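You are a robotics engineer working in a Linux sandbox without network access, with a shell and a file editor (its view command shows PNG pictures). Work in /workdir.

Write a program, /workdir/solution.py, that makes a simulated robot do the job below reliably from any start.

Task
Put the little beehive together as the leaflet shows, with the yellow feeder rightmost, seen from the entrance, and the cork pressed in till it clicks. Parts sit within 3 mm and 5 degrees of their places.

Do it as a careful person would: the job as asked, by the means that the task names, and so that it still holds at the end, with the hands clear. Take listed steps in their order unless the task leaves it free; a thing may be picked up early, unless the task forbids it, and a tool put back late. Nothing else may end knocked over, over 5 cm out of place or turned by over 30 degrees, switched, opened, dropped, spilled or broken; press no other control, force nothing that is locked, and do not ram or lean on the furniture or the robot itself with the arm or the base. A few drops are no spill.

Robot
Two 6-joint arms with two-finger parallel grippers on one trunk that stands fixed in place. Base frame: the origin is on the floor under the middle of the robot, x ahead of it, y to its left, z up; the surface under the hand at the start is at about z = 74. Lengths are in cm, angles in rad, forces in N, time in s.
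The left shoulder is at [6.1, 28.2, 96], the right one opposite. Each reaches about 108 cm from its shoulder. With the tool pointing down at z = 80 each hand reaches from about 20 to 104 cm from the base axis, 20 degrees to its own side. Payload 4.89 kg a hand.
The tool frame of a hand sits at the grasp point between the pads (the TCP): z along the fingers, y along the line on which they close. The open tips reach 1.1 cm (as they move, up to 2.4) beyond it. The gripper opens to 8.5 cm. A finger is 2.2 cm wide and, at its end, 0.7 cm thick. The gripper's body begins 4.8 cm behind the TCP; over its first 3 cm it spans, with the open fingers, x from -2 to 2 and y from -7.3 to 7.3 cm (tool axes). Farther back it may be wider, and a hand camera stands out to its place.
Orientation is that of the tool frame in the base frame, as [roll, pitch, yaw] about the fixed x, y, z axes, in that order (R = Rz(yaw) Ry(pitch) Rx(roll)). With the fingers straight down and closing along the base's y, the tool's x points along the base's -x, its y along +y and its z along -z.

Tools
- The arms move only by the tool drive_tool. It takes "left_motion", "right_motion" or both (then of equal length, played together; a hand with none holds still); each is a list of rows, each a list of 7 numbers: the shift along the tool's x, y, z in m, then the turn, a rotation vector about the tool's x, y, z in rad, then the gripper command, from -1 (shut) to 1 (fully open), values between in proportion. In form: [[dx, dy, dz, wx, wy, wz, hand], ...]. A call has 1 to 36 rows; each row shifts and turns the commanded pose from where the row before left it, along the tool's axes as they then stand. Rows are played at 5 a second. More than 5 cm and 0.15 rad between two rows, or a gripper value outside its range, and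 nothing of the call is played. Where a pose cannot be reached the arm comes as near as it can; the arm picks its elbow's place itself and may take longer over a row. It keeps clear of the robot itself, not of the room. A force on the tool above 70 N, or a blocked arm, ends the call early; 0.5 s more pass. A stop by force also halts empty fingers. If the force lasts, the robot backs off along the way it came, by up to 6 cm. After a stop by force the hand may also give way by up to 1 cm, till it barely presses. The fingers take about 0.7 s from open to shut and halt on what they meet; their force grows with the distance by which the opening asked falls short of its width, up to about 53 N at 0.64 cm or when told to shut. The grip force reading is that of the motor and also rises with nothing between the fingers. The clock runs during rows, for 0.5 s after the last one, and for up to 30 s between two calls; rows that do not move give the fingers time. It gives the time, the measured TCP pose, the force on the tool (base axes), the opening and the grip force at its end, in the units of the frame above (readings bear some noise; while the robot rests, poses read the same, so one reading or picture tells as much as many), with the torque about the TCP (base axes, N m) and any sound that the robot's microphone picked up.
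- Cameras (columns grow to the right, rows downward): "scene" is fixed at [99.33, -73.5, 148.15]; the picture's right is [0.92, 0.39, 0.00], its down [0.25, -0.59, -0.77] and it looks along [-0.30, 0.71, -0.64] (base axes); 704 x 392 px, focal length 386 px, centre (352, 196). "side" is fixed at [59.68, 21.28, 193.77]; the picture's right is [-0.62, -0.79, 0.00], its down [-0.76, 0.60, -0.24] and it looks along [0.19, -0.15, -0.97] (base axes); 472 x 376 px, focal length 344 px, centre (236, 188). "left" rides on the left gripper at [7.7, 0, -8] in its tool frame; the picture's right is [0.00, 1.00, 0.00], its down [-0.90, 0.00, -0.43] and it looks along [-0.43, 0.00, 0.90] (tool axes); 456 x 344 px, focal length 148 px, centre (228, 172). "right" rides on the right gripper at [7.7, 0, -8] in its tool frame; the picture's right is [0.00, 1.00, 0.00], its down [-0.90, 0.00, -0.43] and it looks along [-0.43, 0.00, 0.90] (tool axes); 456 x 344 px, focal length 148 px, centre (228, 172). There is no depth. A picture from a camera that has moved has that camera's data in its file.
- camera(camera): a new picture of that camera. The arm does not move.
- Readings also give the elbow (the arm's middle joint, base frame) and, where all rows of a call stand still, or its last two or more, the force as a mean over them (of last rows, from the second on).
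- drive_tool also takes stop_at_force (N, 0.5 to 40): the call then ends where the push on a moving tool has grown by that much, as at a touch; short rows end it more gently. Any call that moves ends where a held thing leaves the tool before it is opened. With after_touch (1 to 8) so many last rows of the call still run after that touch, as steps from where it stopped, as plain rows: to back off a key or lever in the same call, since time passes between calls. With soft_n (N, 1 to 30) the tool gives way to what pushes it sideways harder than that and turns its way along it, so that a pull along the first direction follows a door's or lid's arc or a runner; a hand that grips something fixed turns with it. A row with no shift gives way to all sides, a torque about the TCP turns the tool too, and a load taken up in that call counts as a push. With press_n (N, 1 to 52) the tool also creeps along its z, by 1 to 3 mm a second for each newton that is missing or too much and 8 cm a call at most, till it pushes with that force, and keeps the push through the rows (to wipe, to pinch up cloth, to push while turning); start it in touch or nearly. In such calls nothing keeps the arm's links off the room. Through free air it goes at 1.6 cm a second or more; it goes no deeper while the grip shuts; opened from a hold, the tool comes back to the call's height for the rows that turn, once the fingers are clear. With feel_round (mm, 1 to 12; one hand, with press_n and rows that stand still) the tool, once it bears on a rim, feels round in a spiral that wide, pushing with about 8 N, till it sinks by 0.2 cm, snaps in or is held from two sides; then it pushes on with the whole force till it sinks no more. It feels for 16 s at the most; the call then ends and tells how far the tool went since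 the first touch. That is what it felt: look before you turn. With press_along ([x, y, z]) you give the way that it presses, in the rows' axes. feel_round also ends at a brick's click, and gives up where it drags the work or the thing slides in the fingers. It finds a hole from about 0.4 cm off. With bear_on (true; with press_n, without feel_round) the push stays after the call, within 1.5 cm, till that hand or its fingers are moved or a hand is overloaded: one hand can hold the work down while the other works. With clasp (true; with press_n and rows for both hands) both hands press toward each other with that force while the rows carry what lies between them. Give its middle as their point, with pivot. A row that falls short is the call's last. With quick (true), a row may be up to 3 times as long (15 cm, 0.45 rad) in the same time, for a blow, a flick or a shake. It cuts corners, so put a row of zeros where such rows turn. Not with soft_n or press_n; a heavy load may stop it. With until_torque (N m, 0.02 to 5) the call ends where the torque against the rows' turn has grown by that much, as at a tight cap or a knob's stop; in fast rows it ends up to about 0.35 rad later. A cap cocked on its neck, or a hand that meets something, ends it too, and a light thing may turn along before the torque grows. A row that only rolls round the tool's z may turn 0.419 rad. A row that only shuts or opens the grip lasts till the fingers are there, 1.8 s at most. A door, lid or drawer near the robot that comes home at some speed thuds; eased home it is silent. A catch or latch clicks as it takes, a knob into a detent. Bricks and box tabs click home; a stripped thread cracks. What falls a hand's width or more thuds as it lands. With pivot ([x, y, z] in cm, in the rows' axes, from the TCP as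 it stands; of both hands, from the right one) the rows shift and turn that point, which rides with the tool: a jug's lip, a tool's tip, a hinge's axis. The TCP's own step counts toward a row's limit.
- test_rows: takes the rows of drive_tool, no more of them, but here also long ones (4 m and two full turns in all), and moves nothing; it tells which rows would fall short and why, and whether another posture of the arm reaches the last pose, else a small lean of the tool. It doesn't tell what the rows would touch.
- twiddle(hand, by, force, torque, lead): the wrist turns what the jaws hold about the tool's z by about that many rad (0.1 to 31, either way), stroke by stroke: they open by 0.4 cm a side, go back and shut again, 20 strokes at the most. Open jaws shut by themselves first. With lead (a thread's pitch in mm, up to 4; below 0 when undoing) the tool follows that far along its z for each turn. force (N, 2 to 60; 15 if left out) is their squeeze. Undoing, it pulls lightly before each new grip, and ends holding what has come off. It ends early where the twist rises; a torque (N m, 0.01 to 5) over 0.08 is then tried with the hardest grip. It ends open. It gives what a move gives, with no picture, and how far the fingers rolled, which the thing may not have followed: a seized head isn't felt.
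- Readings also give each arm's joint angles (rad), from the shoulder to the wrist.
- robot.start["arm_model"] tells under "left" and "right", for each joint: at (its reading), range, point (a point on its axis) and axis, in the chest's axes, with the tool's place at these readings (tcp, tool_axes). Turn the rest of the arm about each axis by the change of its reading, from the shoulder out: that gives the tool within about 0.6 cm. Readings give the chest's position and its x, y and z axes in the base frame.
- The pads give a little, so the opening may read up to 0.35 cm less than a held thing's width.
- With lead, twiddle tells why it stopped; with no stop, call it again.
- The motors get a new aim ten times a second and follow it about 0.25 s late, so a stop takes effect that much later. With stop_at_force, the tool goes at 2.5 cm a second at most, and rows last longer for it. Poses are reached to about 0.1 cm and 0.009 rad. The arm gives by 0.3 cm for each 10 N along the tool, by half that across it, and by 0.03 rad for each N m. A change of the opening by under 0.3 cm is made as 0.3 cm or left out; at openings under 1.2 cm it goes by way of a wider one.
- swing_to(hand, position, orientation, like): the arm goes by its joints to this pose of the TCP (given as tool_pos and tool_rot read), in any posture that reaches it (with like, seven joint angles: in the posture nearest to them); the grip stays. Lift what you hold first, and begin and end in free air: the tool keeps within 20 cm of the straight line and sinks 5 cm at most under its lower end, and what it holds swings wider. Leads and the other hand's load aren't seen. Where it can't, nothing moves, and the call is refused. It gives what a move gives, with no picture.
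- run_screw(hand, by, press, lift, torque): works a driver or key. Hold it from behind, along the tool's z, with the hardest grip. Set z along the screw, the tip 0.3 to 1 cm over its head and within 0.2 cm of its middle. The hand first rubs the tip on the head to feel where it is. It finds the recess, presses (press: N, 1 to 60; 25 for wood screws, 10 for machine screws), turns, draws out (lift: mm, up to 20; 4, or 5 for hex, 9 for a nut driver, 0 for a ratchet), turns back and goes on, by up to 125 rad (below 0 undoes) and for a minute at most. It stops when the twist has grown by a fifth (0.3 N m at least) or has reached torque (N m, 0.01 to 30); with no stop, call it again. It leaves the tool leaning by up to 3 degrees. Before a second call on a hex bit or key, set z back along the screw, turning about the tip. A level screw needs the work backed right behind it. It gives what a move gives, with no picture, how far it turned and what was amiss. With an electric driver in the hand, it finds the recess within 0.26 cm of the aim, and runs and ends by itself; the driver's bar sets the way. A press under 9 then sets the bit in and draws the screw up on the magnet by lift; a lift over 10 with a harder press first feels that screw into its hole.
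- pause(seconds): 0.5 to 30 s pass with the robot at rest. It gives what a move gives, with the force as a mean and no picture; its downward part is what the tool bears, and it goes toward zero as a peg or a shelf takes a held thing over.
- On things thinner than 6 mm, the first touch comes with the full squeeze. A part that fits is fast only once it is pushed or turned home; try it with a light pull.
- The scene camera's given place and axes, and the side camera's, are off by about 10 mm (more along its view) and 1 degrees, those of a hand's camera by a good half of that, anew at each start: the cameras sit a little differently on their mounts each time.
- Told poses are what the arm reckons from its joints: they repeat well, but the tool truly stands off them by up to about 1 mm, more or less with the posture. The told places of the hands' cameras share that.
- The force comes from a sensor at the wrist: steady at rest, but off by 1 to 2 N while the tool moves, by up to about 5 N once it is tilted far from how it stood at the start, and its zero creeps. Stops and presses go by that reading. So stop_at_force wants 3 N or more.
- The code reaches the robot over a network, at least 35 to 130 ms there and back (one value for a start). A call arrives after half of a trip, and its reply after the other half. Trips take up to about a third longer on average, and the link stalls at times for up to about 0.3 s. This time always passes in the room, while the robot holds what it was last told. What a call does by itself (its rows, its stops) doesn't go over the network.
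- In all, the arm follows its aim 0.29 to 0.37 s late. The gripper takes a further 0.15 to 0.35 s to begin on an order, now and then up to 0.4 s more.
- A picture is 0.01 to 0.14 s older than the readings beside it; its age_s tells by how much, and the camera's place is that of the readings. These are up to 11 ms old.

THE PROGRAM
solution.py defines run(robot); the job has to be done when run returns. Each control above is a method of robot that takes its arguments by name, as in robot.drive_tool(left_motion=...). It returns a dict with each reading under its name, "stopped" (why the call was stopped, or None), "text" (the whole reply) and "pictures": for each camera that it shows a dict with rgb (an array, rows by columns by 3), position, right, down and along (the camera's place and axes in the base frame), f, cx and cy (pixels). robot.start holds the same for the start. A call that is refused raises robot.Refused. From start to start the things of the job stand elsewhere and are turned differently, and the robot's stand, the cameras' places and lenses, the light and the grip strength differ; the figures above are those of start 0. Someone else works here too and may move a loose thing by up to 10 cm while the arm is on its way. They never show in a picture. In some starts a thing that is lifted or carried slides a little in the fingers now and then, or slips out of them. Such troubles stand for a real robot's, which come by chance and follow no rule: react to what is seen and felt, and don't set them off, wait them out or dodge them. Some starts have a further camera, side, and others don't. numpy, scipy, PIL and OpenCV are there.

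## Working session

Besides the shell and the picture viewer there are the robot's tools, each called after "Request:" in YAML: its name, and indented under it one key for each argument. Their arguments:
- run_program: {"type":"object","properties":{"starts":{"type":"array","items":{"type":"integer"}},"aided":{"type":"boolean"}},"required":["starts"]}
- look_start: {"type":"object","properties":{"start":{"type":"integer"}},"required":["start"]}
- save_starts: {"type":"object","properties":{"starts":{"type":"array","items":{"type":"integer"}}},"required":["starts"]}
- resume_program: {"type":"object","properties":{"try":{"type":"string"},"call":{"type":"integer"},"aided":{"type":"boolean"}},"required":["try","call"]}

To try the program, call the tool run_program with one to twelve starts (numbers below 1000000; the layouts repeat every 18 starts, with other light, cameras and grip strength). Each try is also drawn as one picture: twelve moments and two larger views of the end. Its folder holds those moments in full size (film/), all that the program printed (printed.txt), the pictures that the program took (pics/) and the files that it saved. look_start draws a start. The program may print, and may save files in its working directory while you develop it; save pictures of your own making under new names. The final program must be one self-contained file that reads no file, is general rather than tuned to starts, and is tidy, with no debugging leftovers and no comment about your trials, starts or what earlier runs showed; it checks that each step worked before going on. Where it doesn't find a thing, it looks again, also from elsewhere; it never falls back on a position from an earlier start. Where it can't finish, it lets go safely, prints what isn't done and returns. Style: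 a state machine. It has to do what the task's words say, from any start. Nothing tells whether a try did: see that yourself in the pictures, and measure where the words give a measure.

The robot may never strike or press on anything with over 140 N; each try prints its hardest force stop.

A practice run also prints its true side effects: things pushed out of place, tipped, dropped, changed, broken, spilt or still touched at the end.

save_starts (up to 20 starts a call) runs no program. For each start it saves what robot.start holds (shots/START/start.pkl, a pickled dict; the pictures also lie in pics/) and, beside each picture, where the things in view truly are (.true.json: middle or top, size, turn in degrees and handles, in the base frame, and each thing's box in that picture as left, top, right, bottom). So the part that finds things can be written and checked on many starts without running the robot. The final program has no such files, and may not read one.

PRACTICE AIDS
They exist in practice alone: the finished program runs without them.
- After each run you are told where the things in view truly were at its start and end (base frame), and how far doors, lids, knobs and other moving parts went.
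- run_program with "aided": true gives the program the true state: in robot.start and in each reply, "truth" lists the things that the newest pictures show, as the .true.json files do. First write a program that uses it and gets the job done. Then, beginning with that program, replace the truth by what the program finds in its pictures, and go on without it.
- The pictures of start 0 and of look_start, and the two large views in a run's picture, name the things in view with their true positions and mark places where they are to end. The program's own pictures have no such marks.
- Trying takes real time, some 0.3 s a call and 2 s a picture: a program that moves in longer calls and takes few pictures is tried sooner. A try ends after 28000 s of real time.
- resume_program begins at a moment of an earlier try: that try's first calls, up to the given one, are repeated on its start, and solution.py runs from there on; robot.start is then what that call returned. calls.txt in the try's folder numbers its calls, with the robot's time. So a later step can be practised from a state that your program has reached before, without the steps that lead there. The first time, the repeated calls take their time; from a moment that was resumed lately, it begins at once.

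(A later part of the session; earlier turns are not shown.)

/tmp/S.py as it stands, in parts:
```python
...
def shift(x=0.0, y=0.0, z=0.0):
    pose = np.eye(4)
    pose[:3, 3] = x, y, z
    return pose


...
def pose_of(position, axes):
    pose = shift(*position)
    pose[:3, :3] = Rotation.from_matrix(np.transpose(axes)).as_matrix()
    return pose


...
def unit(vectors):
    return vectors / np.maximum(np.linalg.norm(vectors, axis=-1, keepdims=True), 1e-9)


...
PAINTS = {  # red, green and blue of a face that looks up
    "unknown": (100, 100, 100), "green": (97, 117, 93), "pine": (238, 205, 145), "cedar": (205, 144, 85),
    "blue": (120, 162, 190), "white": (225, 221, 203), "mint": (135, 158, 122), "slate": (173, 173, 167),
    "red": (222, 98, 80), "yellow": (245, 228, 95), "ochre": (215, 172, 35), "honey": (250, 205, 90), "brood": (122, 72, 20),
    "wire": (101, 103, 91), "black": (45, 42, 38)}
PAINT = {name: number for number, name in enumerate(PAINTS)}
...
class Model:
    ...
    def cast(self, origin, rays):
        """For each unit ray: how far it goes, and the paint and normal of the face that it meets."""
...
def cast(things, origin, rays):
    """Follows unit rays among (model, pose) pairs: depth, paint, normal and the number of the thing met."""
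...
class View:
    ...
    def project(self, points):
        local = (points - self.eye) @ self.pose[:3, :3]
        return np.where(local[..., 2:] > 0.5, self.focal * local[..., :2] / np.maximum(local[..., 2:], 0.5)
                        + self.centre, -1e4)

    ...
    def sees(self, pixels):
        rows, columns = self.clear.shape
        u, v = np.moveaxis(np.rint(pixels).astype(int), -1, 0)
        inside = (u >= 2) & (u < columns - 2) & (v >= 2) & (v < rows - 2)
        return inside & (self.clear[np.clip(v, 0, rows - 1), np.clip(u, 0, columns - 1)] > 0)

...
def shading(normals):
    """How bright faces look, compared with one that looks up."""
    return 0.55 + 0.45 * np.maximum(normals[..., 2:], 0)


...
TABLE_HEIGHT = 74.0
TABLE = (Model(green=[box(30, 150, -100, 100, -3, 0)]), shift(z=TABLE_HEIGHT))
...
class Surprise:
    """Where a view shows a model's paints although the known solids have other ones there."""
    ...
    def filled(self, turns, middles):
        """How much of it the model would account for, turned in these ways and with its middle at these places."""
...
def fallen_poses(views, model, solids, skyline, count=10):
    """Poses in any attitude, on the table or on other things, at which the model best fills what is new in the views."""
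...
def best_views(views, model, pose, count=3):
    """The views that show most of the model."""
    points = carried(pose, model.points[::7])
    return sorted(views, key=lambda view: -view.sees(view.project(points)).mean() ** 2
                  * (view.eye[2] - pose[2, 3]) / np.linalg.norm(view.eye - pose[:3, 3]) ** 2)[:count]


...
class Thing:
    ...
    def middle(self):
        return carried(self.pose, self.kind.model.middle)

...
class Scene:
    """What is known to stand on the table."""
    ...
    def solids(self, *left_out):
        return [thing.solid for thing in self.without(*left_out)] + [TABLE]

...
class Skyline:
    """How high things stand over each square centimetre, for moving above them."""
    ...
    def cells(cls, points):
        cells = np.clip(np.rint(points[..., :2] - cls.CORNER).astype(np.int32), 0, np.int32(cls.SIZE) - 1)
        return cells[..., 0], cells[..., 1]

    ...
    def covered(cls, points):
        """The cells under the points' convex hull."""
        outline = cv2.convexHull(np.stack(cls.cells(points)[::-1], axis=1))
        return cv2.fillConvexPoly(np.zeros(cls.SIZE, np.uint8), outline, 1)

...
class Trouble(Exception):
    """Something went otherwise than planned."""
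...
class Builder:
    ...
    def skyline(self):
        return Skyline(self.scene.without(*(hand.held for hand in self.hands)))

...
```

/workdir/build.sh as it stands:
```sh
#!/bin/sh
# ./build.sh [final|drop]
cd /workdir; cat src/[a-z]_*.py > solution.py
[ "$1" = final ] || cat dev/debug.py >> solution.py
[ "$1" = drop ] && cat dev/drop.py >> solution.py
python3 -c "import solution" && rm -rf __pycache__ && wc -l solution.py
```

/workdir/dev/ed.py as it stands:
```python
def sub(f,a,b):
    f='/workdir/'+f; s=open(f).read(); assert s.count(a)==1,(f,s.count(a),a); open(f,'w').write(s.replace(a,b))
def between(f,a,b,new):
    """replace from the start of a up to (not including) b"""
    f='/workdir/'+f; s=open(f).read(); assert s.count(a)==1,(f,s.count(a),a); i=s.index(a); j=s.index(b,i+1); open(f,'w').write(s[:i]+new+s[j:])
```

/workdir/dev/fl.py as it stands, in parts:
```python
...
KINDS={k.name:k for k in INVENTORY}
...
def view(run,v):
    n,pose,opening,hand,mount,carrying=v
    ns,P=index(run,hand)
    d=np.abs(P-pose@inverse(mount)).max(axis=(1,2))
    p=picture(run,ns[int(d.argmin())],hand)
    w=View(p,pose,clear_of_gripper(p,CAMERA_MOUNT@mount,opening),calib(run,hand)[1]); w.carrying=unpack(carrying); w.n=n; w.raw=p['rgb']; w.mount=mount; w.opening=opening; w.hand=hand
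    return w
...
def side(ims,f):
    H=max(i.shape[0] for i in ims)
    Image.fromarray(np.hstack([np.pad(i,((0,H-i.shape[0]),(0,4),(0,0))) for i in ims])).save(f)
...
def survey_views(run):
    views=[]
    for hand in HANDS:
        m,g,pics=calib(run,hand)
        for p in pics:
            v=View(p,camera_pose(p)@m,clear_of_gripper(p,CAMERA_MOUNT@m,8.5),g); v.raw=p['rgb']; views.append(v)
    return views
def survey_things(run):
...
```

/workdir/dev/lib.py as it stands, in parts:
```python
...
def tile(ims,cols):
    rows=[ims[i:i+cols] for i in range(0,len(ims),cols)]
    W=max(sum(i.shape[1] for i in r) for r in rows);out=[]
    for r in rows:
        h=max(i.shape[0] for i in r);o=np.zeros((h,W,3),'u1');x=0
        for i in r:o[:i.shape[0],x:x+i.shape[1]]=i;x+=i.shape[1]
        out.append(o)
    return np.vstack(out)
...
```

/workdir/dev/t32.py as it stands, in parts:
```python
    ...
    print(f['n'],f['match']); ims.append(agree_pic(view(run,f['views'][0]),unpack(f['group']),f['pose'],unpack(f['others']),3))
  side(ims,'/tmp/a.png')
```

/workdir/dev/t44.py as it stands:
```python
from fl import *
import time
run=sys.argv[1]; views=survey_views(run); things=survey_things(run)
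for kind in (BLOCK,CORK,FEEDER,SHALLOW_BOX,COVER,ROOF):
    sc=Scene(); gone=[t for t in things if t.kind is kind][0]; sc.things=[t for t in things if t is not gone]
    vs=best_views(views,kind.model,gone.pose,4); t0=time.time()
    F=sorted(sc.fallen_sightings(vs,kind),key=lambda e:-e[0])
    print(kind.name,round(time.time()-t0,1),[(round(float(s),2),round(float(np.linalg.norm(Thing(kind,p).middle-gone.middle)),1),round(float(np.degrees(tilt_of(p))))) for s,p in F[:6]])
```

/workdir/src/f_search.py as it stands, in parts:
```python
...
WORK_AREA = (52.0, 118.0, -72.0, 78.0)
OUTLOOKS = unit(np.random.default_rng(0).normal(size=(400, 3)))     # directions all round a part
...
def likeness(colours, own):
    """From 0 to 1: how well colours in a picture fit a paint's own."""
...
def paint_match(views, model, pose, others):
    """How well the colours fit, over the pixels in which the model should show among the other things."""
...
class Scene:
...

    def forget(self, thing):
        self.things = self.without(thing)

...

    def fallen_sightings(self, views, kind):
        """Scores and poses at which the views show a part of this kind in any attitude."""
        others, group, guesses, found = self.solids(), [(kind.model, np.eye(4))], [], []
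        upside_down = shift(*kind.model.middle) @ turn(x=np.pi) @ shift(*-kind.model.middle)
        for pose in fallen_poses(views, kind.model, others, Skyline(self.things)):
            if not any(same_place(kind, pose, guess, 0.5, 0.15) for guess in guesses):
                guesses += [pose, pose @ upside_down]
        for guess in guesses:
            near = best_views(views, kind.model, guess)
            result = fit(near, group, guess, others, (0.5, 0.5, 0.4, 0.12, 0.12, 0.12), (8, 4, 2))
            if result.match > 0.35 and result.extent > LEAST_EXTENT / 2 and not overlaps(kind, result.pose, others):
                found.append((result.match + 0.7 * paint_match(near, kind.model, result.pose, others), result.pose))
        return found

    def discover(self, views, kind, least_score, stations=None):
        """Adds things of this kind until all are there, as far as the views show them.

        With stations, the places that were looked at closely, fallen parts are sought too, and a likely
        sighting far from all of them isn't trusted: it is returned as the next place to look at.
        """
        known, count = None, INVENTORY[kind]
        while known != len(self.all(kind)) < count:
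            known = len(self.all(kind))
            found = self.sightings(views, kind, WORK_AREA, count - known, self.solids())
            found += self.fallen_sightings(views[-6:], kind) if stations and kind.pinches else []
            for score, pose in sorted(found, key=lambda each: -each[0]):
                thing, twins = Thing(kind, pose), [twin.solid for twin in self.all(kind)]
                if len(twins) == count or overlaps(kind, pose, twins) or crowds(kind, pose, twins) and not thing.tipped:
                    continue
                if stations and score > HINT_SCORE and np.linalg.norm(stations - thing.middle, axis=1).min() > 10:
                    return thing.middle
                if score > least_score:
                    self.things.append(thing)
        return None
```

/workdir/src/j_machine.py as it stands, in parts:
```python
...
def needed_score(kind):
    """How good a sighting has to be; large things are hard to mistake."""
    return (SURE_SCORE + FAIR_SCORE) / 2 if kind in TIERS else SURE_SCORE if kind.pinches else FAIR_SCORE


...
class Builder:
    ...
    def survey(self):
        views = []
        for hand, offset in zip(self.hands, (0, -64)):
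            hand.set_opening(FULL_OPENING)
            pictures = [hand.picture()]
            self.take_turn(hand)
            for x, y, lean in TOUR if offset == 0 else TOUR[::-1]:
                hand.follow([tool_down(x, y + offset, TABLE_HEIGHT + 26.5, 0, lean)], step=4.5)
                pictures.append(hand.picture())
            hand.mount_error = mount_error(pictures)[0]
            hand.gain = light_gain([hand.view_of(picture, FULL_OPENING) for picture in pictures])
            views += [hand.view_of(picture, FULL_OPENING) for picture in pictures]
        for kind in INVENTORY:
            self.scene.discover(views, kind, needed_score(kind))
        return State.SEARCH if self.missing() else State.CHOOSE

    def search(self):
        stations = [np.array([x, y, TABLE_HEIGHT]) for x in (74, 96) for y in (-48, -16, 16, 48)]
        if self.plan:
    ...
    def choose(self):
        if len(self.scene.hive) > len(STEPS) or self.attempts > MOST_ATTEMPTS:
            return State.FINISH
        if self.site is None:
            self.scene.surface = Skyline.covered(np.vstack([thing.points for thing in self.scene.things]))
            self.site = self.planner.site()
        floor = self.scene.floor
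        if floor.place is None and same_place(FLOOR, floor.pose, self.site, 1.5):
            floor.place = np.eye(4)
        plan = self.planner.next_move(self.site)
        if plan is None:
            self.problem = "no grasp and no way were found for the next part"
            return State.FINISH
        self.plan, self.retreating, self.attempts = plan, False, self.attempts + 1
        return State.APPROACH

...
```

```bash
cd /workdir/dev && cat > t45.py <<'EOF'
from fl import *
run=sys.argv[1]; views=survey_views(run); things=survey_things(run)
for kind in [KINDS[k] for k in sys.argv[2:]]:
    sc=Scene(); gone=[t for t in things if t.kind is kind][0]; sc.things=[t for t in things if t is not gone]
    vs=best_views(views,kind.model,gone.pose,4)
    U=[Surprise(v,kind.model,sc.solids()) for v in vs]
    sco=lambda p: sum(u.filled(p[None,:3,:3],Thing(kind,p).middle[None])[0] for u in U)
    print(kind.name,gone.middle,Skyline(sc.things).front,'true',round(sco(gone.pose)))
    for p in fallen_poses(vs,kind.model,sc.solids(),Skyline(sc.things)): print('   ',round(sco(p)),Thing(kind,p).middle,p[2,:3])
    side([np.vstack([v.raw[::2,::2],np.uint8(np.clip(128+128*u.gain[list(set(kind.model.paints))].max(0),0,255))[...,None].repeat(3,2)]) for u,v in zip(U,vs)],'/tmp/a.png')
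EOF
export OMP_NUM_THREADS=1 OPENBLAS_NUM_THREADS=1; python t45.py 013_start51 "entrance block" "shallow box"
```

```text
entrance block [72.97  5.84 74.97] 63.049533241274275 true 6093
    374 [72.83 67.6  77.4 ] [ 0.8  -0.48 -0.36]
    374 [71.08 70.54 74.83] [ 0.04 -0.99  0.1 ]
    363 [72.25 72.81 75.36] [-0.08 -0.21  0.98]
    371 [69.64 69.93 75.39] [ 0.09 -0.29  0.95]
    366 [68.79 68.55 75.27] [ 0.19 -0.98  0.01]
    364 [65.19 68.37 75.87] [-0.26 -0.02 -0.96]
    369 [72.07 69.64 76.35] [ 0.44 -0.81 -0.39]
    350 [67.53 71.02 75.75] [ 0.3  -0.94 -0.15]
    380 [71.27 66.62 76.2 ] [ 0.37 -0.03 -0.93]
    364 [74.01 68.66 74.93] [0.08 0.99 0.06]
shallow box [ 94.13 -45.49  78.15] 63.049533241274275 true 67703
    67108 [115.33 -16.78  82.52] [-0.08  0.69 -0.72]
    68205 [114.46 -18.86  81.99] [-0.38  0.12 -0.92]
    65351 [112.92 -18.91  81.91] [-0.18 -0.35 -0.92]
    60472 [122.92 -11.48  79.05] [ 0.09 -0.02  1.  ]
    64030 [115.57 -18.44  81.45] [ 0.34 -0.08 -0.94]
    67966 [120.03 -10.78  79.52] [-0.05 -0.14 -0.99]
    57989 [113.57 -11.13  80.97] [-0.06 -0.42  0.91]
    63186 [118.15  -7.45  82.72] [ 0.1   0.96 -0.26]
    66301 [114.86 -19.56  81.31] [ 0.3  -0.1  -0.95]
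    64046 [115.24 -15.99  81.84] [ 0.13  0.42 -0.9 ]
```

View /tmp/a.png

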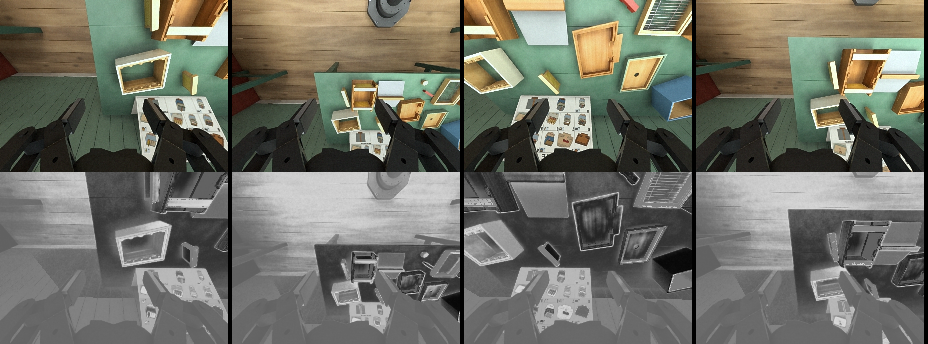

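```bash
cd /workdir/dev && cat > /tmp/e4.py <<'EOF'
import sys; sys.path.insert(0,'/workdir/dev')
from ed import *
f='src/f_search.py'
between(f,"@functools.cache\ndef silhouettes","def paint_match(views",'''@functools.cache
def silhouettes(model):
    """For each outlook: points on the model as it is seen from there and points just round it, their paints, and its area."""
    chance, table = np.random.default_rng(0), []
    for outlook in OUTLOOKS:
        across = unit(np.cross(outlook, [0.31, 0.53, 0.79]))
        plane = chance.uniform(-1, 1, (1500, 2)) @ [across, np.cross(outlook, across)] * (model.radius + 1)
        rays = unit(plane - 40 * outlook)
        depth, paint, _ = model.cast(model.middle + 40 * outlook, rays)
        hits = np.flatnonzero(np.isfinite(depth))
        gaps = np.linalg.norm(plane[:, None] - plane[hits], axis=2).min(axis=1)
        inside, outside = np.resize(hits, 48), np.resize(np.flatnonzero((gaps > 0.5) & (gaps < 1.2)), 24)
        table.append((np.vstack([40 * outlook + rays[inside] * depth[inside, None], plane[outside]]),
                      np.r_[paint[inside], np.full(len(outside), PAINT["unknown"])], len(hits)))
    return [np.array(column) for column in zip(*table)]


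class Surprise:
    """Where a view shows a model's paints although the known solids have other ones there."""

    def __init__(self, view, model, solids):
        self.view, self.model, image = view, model, view.image[::2, ::2]
        pixels = 2 * np.indices(image.shape[1::-1]).T.reshape(-1, 2)
        depth, paint, normal, _ = cast(solids, view.eye, view.rays(pixels))
        explained = np.maximum(likeness(image, (view.paints[paint] * shading(normal)).reshape(image.shape)), 0.25)
        self.depth, self.gain = depth.reshape(explained.shape), np.zeros((len(PAINTS), *explained.shape))
        for paint in set(model.paints):
            self.gain[paint] = np.maximum(*(likeness(image, shade * view.paints[paint]) for shade in (0.6, 1))) - explained
        self.gain = np.maximum(self.gain, 0.3 * self.gain)
        self.gain[PAINT["unknown"]] = -2 * self.gain.max(axis=0)

    def filled(self, turns, middles):
        """How well the model would fill it out, turned in these ways and with its middle at these places."""
        points, paints, areas = silhouettes(self.model)
        outlook = (((self.view.eye - middles)[:, None] @ turns)[:, 0] @ OUTLOOKS.T).argmax(axis=1)
        points = points[outlook] @ turns.transpose(0, 2, 1) + middles[:, None]
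        pixels = self.view.project(points)
        seen = self.view.sees(pixels)
        u, v = np.moveaxis(np.rint(pixels / 2).astype(int) * seen[..., None], -1, 0)
        seen &= (np.linalg.norm(points - self.view.eye, axis=-1) < self.depth[v, u] + 0.3) | (paints[outlook] == PAINT["unknown"])
        return areas[outlook] * (self.gain[paints[outlook], v, u] * seen).mean(axis=1)


def fallen_poses(views, model, solids, skyline, count=10):
    """Poses in any attitude, on the table or on other things, at which the model best fills what is new in the views."""
    surprises, chance = [Surprise(view, model, solids) for view in views], np.random.default_rng(0)
    corners = model.points[ConvexHull(model.points).vertices] - model.middle
    quarter_turns = Rotation.create_group("O").as_matrix()

    def scored(turns, middles):
        """Brings the middles to heights at which the model may rest, and scores the poses."""
        below = (turns[:, 2] @ corners.T).min(axis=1)
        middles[:, 2] = np.clip(middles[:, 2], TABLE_HEIGHT - below, skyline.grown[1][skyline.cells(middles)] - below)
        return sum(surprise.filled(turns, middles) for surprise in surprises)

    low, high = (skyline.front - 2, WORK_AREA[2], TABLE_HEIGHT - 8), (WORK_AREA[1], WORK_AREA[3], skyline.tops.max() + 8)
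    turns, middles = Rotation.random(40000, random_state=chance).as_matrix(), chance.uniform(low, high, (40000, 3))
    scores, poses = scored(turns, middles), []
    for _ in range(count):
        first = scores.argmax()
        attitude, middle = turns[first], middles[first]
        scores[np.linalg.norm(middles - middle, axis=1) < model.radius + 1] *= 0.75
        scores[first] = -np.inf
        for _ in range(20):
            sizes = np.exp(chance.uniform(-3.5, 0, (200, 1))) * (np.arange(200) > 0)[:, None]
            tries = Rotation.from_rotvec(0.6 * sizes * chance.normal(size=(200, 3))).as_matrix() @ attitude
            tries[-48:] = tries[-48:] @ np.tile(quarter_turns, (2, 1, 1))
            places = middle + 0.4 * model.radius * sizes * chance.normal(size=(200, 3))
            best = scored(tries, places).argmax()
            attitude, middle = tries[best], places[best]
        poses.append(pose_of(middle, attitude.T) @ shift(*-model.middle))
    return poses


''')
EOF
python /tmp/e4.py; export OMP_NUM_THREADS=1 OPENBLAS_NUM_THREADS=1; python t44.py 013_start48 & sleep 1; python t44.py 013_start51 > /tmp/o2; wait; cat /tmp/o2
```

```text
entrance block 8.9 [(1.48, 0.1, 1), (1.48, 0.1, 0), (1.48, 0.1, 1), (1.48, 0.1, 2), (1.31, 0.2, 177), (1.31, 0.2, 178)]
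cork 10.0 [(1.39, 0.3, 5), (1.2, 0.5, 45), (1.18, 1.1, 55), (1.18, 0.4, 40), (1.11, 0.7, 142), (1.09, 0.9, 136)]
feeder 11.6 [(0.9, 2.3, 6), (0.89, 2.2, 175), (0.88, 1.5, 96), (0.81, 1.4, 84)]
shallow box 16.5 [(0.85, 26.2, 41), (0.83, 33.1, 26)]
inner cover 15.7 [(1.37, 0.0, 0), (1.36, 0.0, 0), (1.12, 0.6, 180), (1.1, 0.6, 180), (1.1, 0.5, 7), (1.1, 0.6, 180)]
roof 12.8 [(1.55, 0.0, 0), (1.53, 0.1, 0), (0.74, 42.3, 18)]
entrance block 8.3 [(1.44, 0.0, 1), (1.43, 0.0, 1), (1.41, 0.1, 4), (1.25, 0.0, 179), (1.25, 0.0, 179), (1.24, 0.1, 175)]
cork 9.9 [(1.4, 0.1, 1), (1.37, 0.1, 5), (1.29, 0.1, 17), (1.15, 0.5, 128), (1.12, 0.4, 56), (1.03, 0.6, 148)]
feeder 12.0 [(0.66, 0.5, 162), (0.64, 0.9, 24), (0.61, 1.4, 24)]
shallow box 16.8 []
inner cover 15.3 [(1.31, 0.0, 0), (1.06, 0.5, 180)]
roof 13.0 [(1.55, 0.0, 0), (1.55, 0.0, 0), (0.97, 43.3, 46), (0.77, 44.0, 115)]
```

```bash
cd /workdir/dev; export OMP_NUM_THREADS=1 OPENBLAS_NUM_THREADS=1; python t45.py 013_start48 "shallow box" "feeder" > /tmp/o2 & sleep 1; python t45.py 013_start51 "shallow box" "feeder"; wait; cat /tmp/o2
```

```text
shallow box [ 94.13 -45.49  78.15] 63.049533241274275 true 162
    142 [111.78 -21.38  81.72] [ 0.03 -0.57 -0.82]
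    143 [113.65 -10.88  84.84] [ 0.69 -0.29 -0.66]
    119 [ 90.09 -45.38  83.22] [ 0.2  -0.96 -0.17]
    140 [111.4  -22.82  82.58] [-0.51  0.07 -0.86]
    90 [116.76  -1.54  84.92] [-0.47 -0.86 -0.18]
    102 [113.12 -39.42  85.53] [ 0.59 -0.7   0.4 ]
    125 [119.67  -5.65  84.04] [-0.6   0.29  0.74]
    140 [105.81 -26.53  83.58] [ 0.19  0.75 -0.63]
    151 [ 91.77 -46.34  81.6 ] [0.01 0.99 0.15]
    102 [112.51 -37.12  79.98] [-0.22  0.02  0.98]
feeder [72.51 37.38 80.48] 63.049533241274275 true 57
    56 [73.37 38.11 79.3 ] [ 0.81  0.37 -0.46]
    53 [72.56 36.88 81.19] [-0.13  0.46 -0.88]
    45 [71.46 36.16 81.23] [ 0.1   0.51 -0.86]
    61 [71.11 39.12 80.57] [ 0.58 -0.62  0.53]
    55 [71.5  36.21 76.42] [ 0.97 -0.04 -0.25]
    46 [72.65 38.34 80.43] [-0.55 -0.83  0.08]
    7 [ 75.7  -37.9   81.53] [-0.39 -0.73 -0.57]
    33 [76.27 36.52 77.01] [-0.95  0.24  0.22]
    5 [ 78.21 -38.06  79.63] [-0.85  0.46  0.27]
    3 [ 93.22 -54.23  81.46] [-0.59 -0.19 -0.78]
shallow box [ 98.46 -33.66  78.17] 60.53992019642515 true 161
    217 [110.31  -5.43  82.52] [-0.38 -0.28  0.88]
    248 [111.19 -17.11  82.75] [-0.42 -0.19 -0.89]
    211 [108.05   1.12  84.07] [ 0.3  -0.78  0.55]
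    261 [112.49  -3.96  80.87] [-0.05 -0.42  0.91]
    160 [118.59 -20.27  83.13] [-0.25 -0.59  0.77]
    214 [117.68   7.1   83.21] [-0.15 -0.94 -0.32]
    231 [113.4  -14.99  84.63] [ 0.45 -0.63  0.64]
    188 [112.09   3.52  82.13] [ 0.   -0.91 -0.43]
    253 [104.03 -16.88  84.49] [-0.64  0.34  0.69]
    173 [116.51  -1.92  84.03] [ 0.3  -0.74  0.6 ]
feeder [70.99 50.04 80.58] 60.53992019642515 true 54
    101 [70.28 49.58 81.19] [ 0.24  0.96 -0.12]
    84 [72.28 51.21 80.9 ] [ 0.86 -0.45  0.23]
    65 [70.5  49.53 85.05] [0.71 0.69 0.15]
    105 [71.27 50.   81.35] [-0.81  0.45  0.39]
    82 [71.19 50.03 79.33] [-0.65  0.75  0.1 ]
    67 [70.1  50.33 82.86] [ 0.03  0.13 -0.99]
    76 [70.74 50.5  80.17] [-0.65 -0.65 -0.39]
    84 [71.37 49.77 78.22] [-0.81 -0.09 -0.57]
    58 [70.87 52.31 83.56] [ 0.72  0.45 -0.53]
    2 [ 75.94 -53.14  80.19] [ 0.51  0.33 -0.79]
```

```bash
cd /workdir/dev && cat > /tmp/e5.py <<'EOF'
import sys; sys.path.insert(0,'/workdir/dev')
from ed import *
f='src/f_search.py'
between(f,"def fallen_poses(","    surprises, chance",'''def fallen_poses(views, model, solids, skyline, point, count=12):
    """Poses round the point, in any attitude, at which the model best fills out what is new in the views."""
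''')
between(f,"    low, high = (skyline.front - 2","    scores, poses = scored",'''    low, high = (max(point[0] - 20, skyline.front - 2), point[1] - 20, TABLE_HEIGHT - 8), (*point[:2] + 20, skyline.tops.max() + 8)
    turns, middles = Rotation.random(15000, random_state=chance).as_matrix(), chance.uniform(low, high, (15000, 3))
''')
sub(f,'''    def fallen_sightings(self, views, kind):
        """Scores and poses at which the views show a part of this kind in any attitude."""''','''    def fallen_sightings(self, views, kind, point):
        """Scores and poses round the point at which the views show a part of this kind in any attitude."""''')
sub(f,"others, Skyline(self.things)):","others, Skyline(self.things), point):")
sub(f,"self.fallen_sightings(views[-6:], kind) if","self.fallen_sightings(views[-6:], kind, stations[-1]) if")
EOF
python /tmp/e5.py; sed -i 's/sc.fallen_sightings(vs,kind)/sc.fallen_sightings(vs,kind,gone.middle+[3,2,0])/' t44.py; export OMP_NUM_THREADS=1 OPENBLAS_NUM_THREADS=1; python t44.py 013_start48 & sleep 1; python t44.py 013_start51 > /tmp/o2; wait; cat /tmp/o2; cd ..; ./build.sh drop
```

```text
entrance block 8.0 [(1.48, 0.1, 1), (1.48, 0.1, 0), (1.48, 0.1, 1), (1.47, 0.1, 3), (1.31, 0.2, 178), (1.31, 0.2, 177)]
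cork 8.8 [(1.41, 0.3, 2), (1.41, 0.3, 1), (1.34, 0.4, 19), (1.31, 0.3, 30), (1.15, 0.7, 122), (1.15, 0.9, 61)]
feeder 11.3 [(0.99, 0.4, 2), (0.84, 3.3, 159), (0.77, 3.1, 22), (0.71, 1.5, 113), (0.68, 1.2, 171), (0.67, 1.5, 66)]
shallow box 16.9 []
inner cover 14.0 [(1.37, 0.0, 0), (1.37, 0.0, 0), (1.36, 0.0, 0), (1.19, 0.6, 4), (1.12, 0.6, 180), (1.1, 0.6, 180)]
roof 12.0 [(1.54, 0.0, 0), (1.53, 0.1, 0)]
entrance block 7.7 [(1.43, 0.0, 1), (1.43, 0.0, 3), (1.42, 0.0, 1), (1.25, 0.0, 179), (1.24, 0.0, 179), (1.24, 0.1, 177)]
cork 8.6 [(1.39, 0.1, 5), (1.38, 0.1, 5), (1.37, 0.1, 3), (1.37, 0.1, 6), (1.15, 0.5, 127), (1.14, 0.3, 40)]
feeder 11.4 [(0.91, 0.5, 95), (0.88, 0.4, 89), (0.75, 0.5, 70), (0.62, 2.7, 24), (0.61, 2.4, 158)]
shallow box 16.4 [(0.94, 26.8, 154), (0.88, 26.9, 26), (0.84, 31.7, 157)]
inner cover 13.9 [(1.31, 0.0, 0), (1.06, 0.5, 180), (1.05, 0.5, 180), (1.03, 1.6, 4)]
roof 11.8 [(1.55, 0.0, 0), (1.55, 0.0, 0), (1.55, 0.0, 0)]
2144 solution.py
```

```bash
cd /workdir/dev && cat > /tmp/e6.py <<'EOF'
import sys; sys.path.insert(0,'/workdir/dev')
from ed import *
f='src/f_search.py'
sub(f,"def fallen_poses(views, model, solids, skyline, point, count=12):\n    \"\"\"Poses round the point, in","def fallen_poses(views, model, solids, skyline, area, count=12):\n    \"\"\"Poses over the area, in")
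between(f,"    low, high = (max(point[0]","    turns, middles = Rotation.random",'')
sub(f,"    corners = model.points[ConvexHull","    low, high = (*area[::2], TABLE_HEIGHT - 8), (*area[1::2], skyline.tops.max() + 8)\n    corners = model.points[ConvexHull")
sub(f,"        middles[:, 2] = np.clip(middles[:, 2], TABLE","        middles[:, :2] = np.clip(middles[:, :2], low[:2], high[:2])\n        middles[:, 2] = np.clip(middles[:, 2], TABLE")
sub(f,"        for pose in fallen_poses(views, kind.model, others, Skyline(self.things), point):",
"""        front, back = np.flatnonzero(self.surface.any(axis=1))[[0, -1]] + Skyline.CORNER[0]
        x, y = np.clip(point[0], front, back), point[1]
        area = (max(x - 20, front - 3), min(x + 20, back + 4 - kind.model.radius), y - 20, y + 20)
        for pose in fallen_poses(views, kind.model, others, Skyline(self.things), area):""")
sub(f,'''    def forget(self, thing):''','''    def outline_surface(self):
        self.surface = Skyline.covered(np.vstack([thing.points for thing in self.things]))

    def forget(self, thing):''')
f='src/j_machine.py'
sub(f,"            self.scene.surface = Skyline.covered(np.vstack([thing.points for thing in self.scene.things]))\n","            self.scene.outline_surface()\n")
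sub(f,"""            self.scene.discover(views, kind, needed_score(kind))
""","""            self.scene.discover(views, kind, needed_score(kind))
        if not self.scene.things:
            raise Trouble("nothing is seen on the table")
        self.scene.outline_surface()
""")
EOF
python /tmp/e6.py; sed -i 's/^    vs=best_views/    sc.surface=Skyline.covered(np.vstack([t.points for t in things])); vs=best_views/' t44.py; export OMP_NUM_THREADS=1 OPENBLAS_NUM_THREADS=1; python t44.py 013_start48 | grep box & sleep 1; python t44.py 013_start51 > /tmp/o2; wait; grep box /tmp/o2; cd ..; ./build.sh drop
```

```text
shallow box 17.0 [(1.04, 0.0, 0), (0.75, 0.5, 177)]
shallow box 16.2 [(0.72, 3.5, 157)]
2154 solution.py
```

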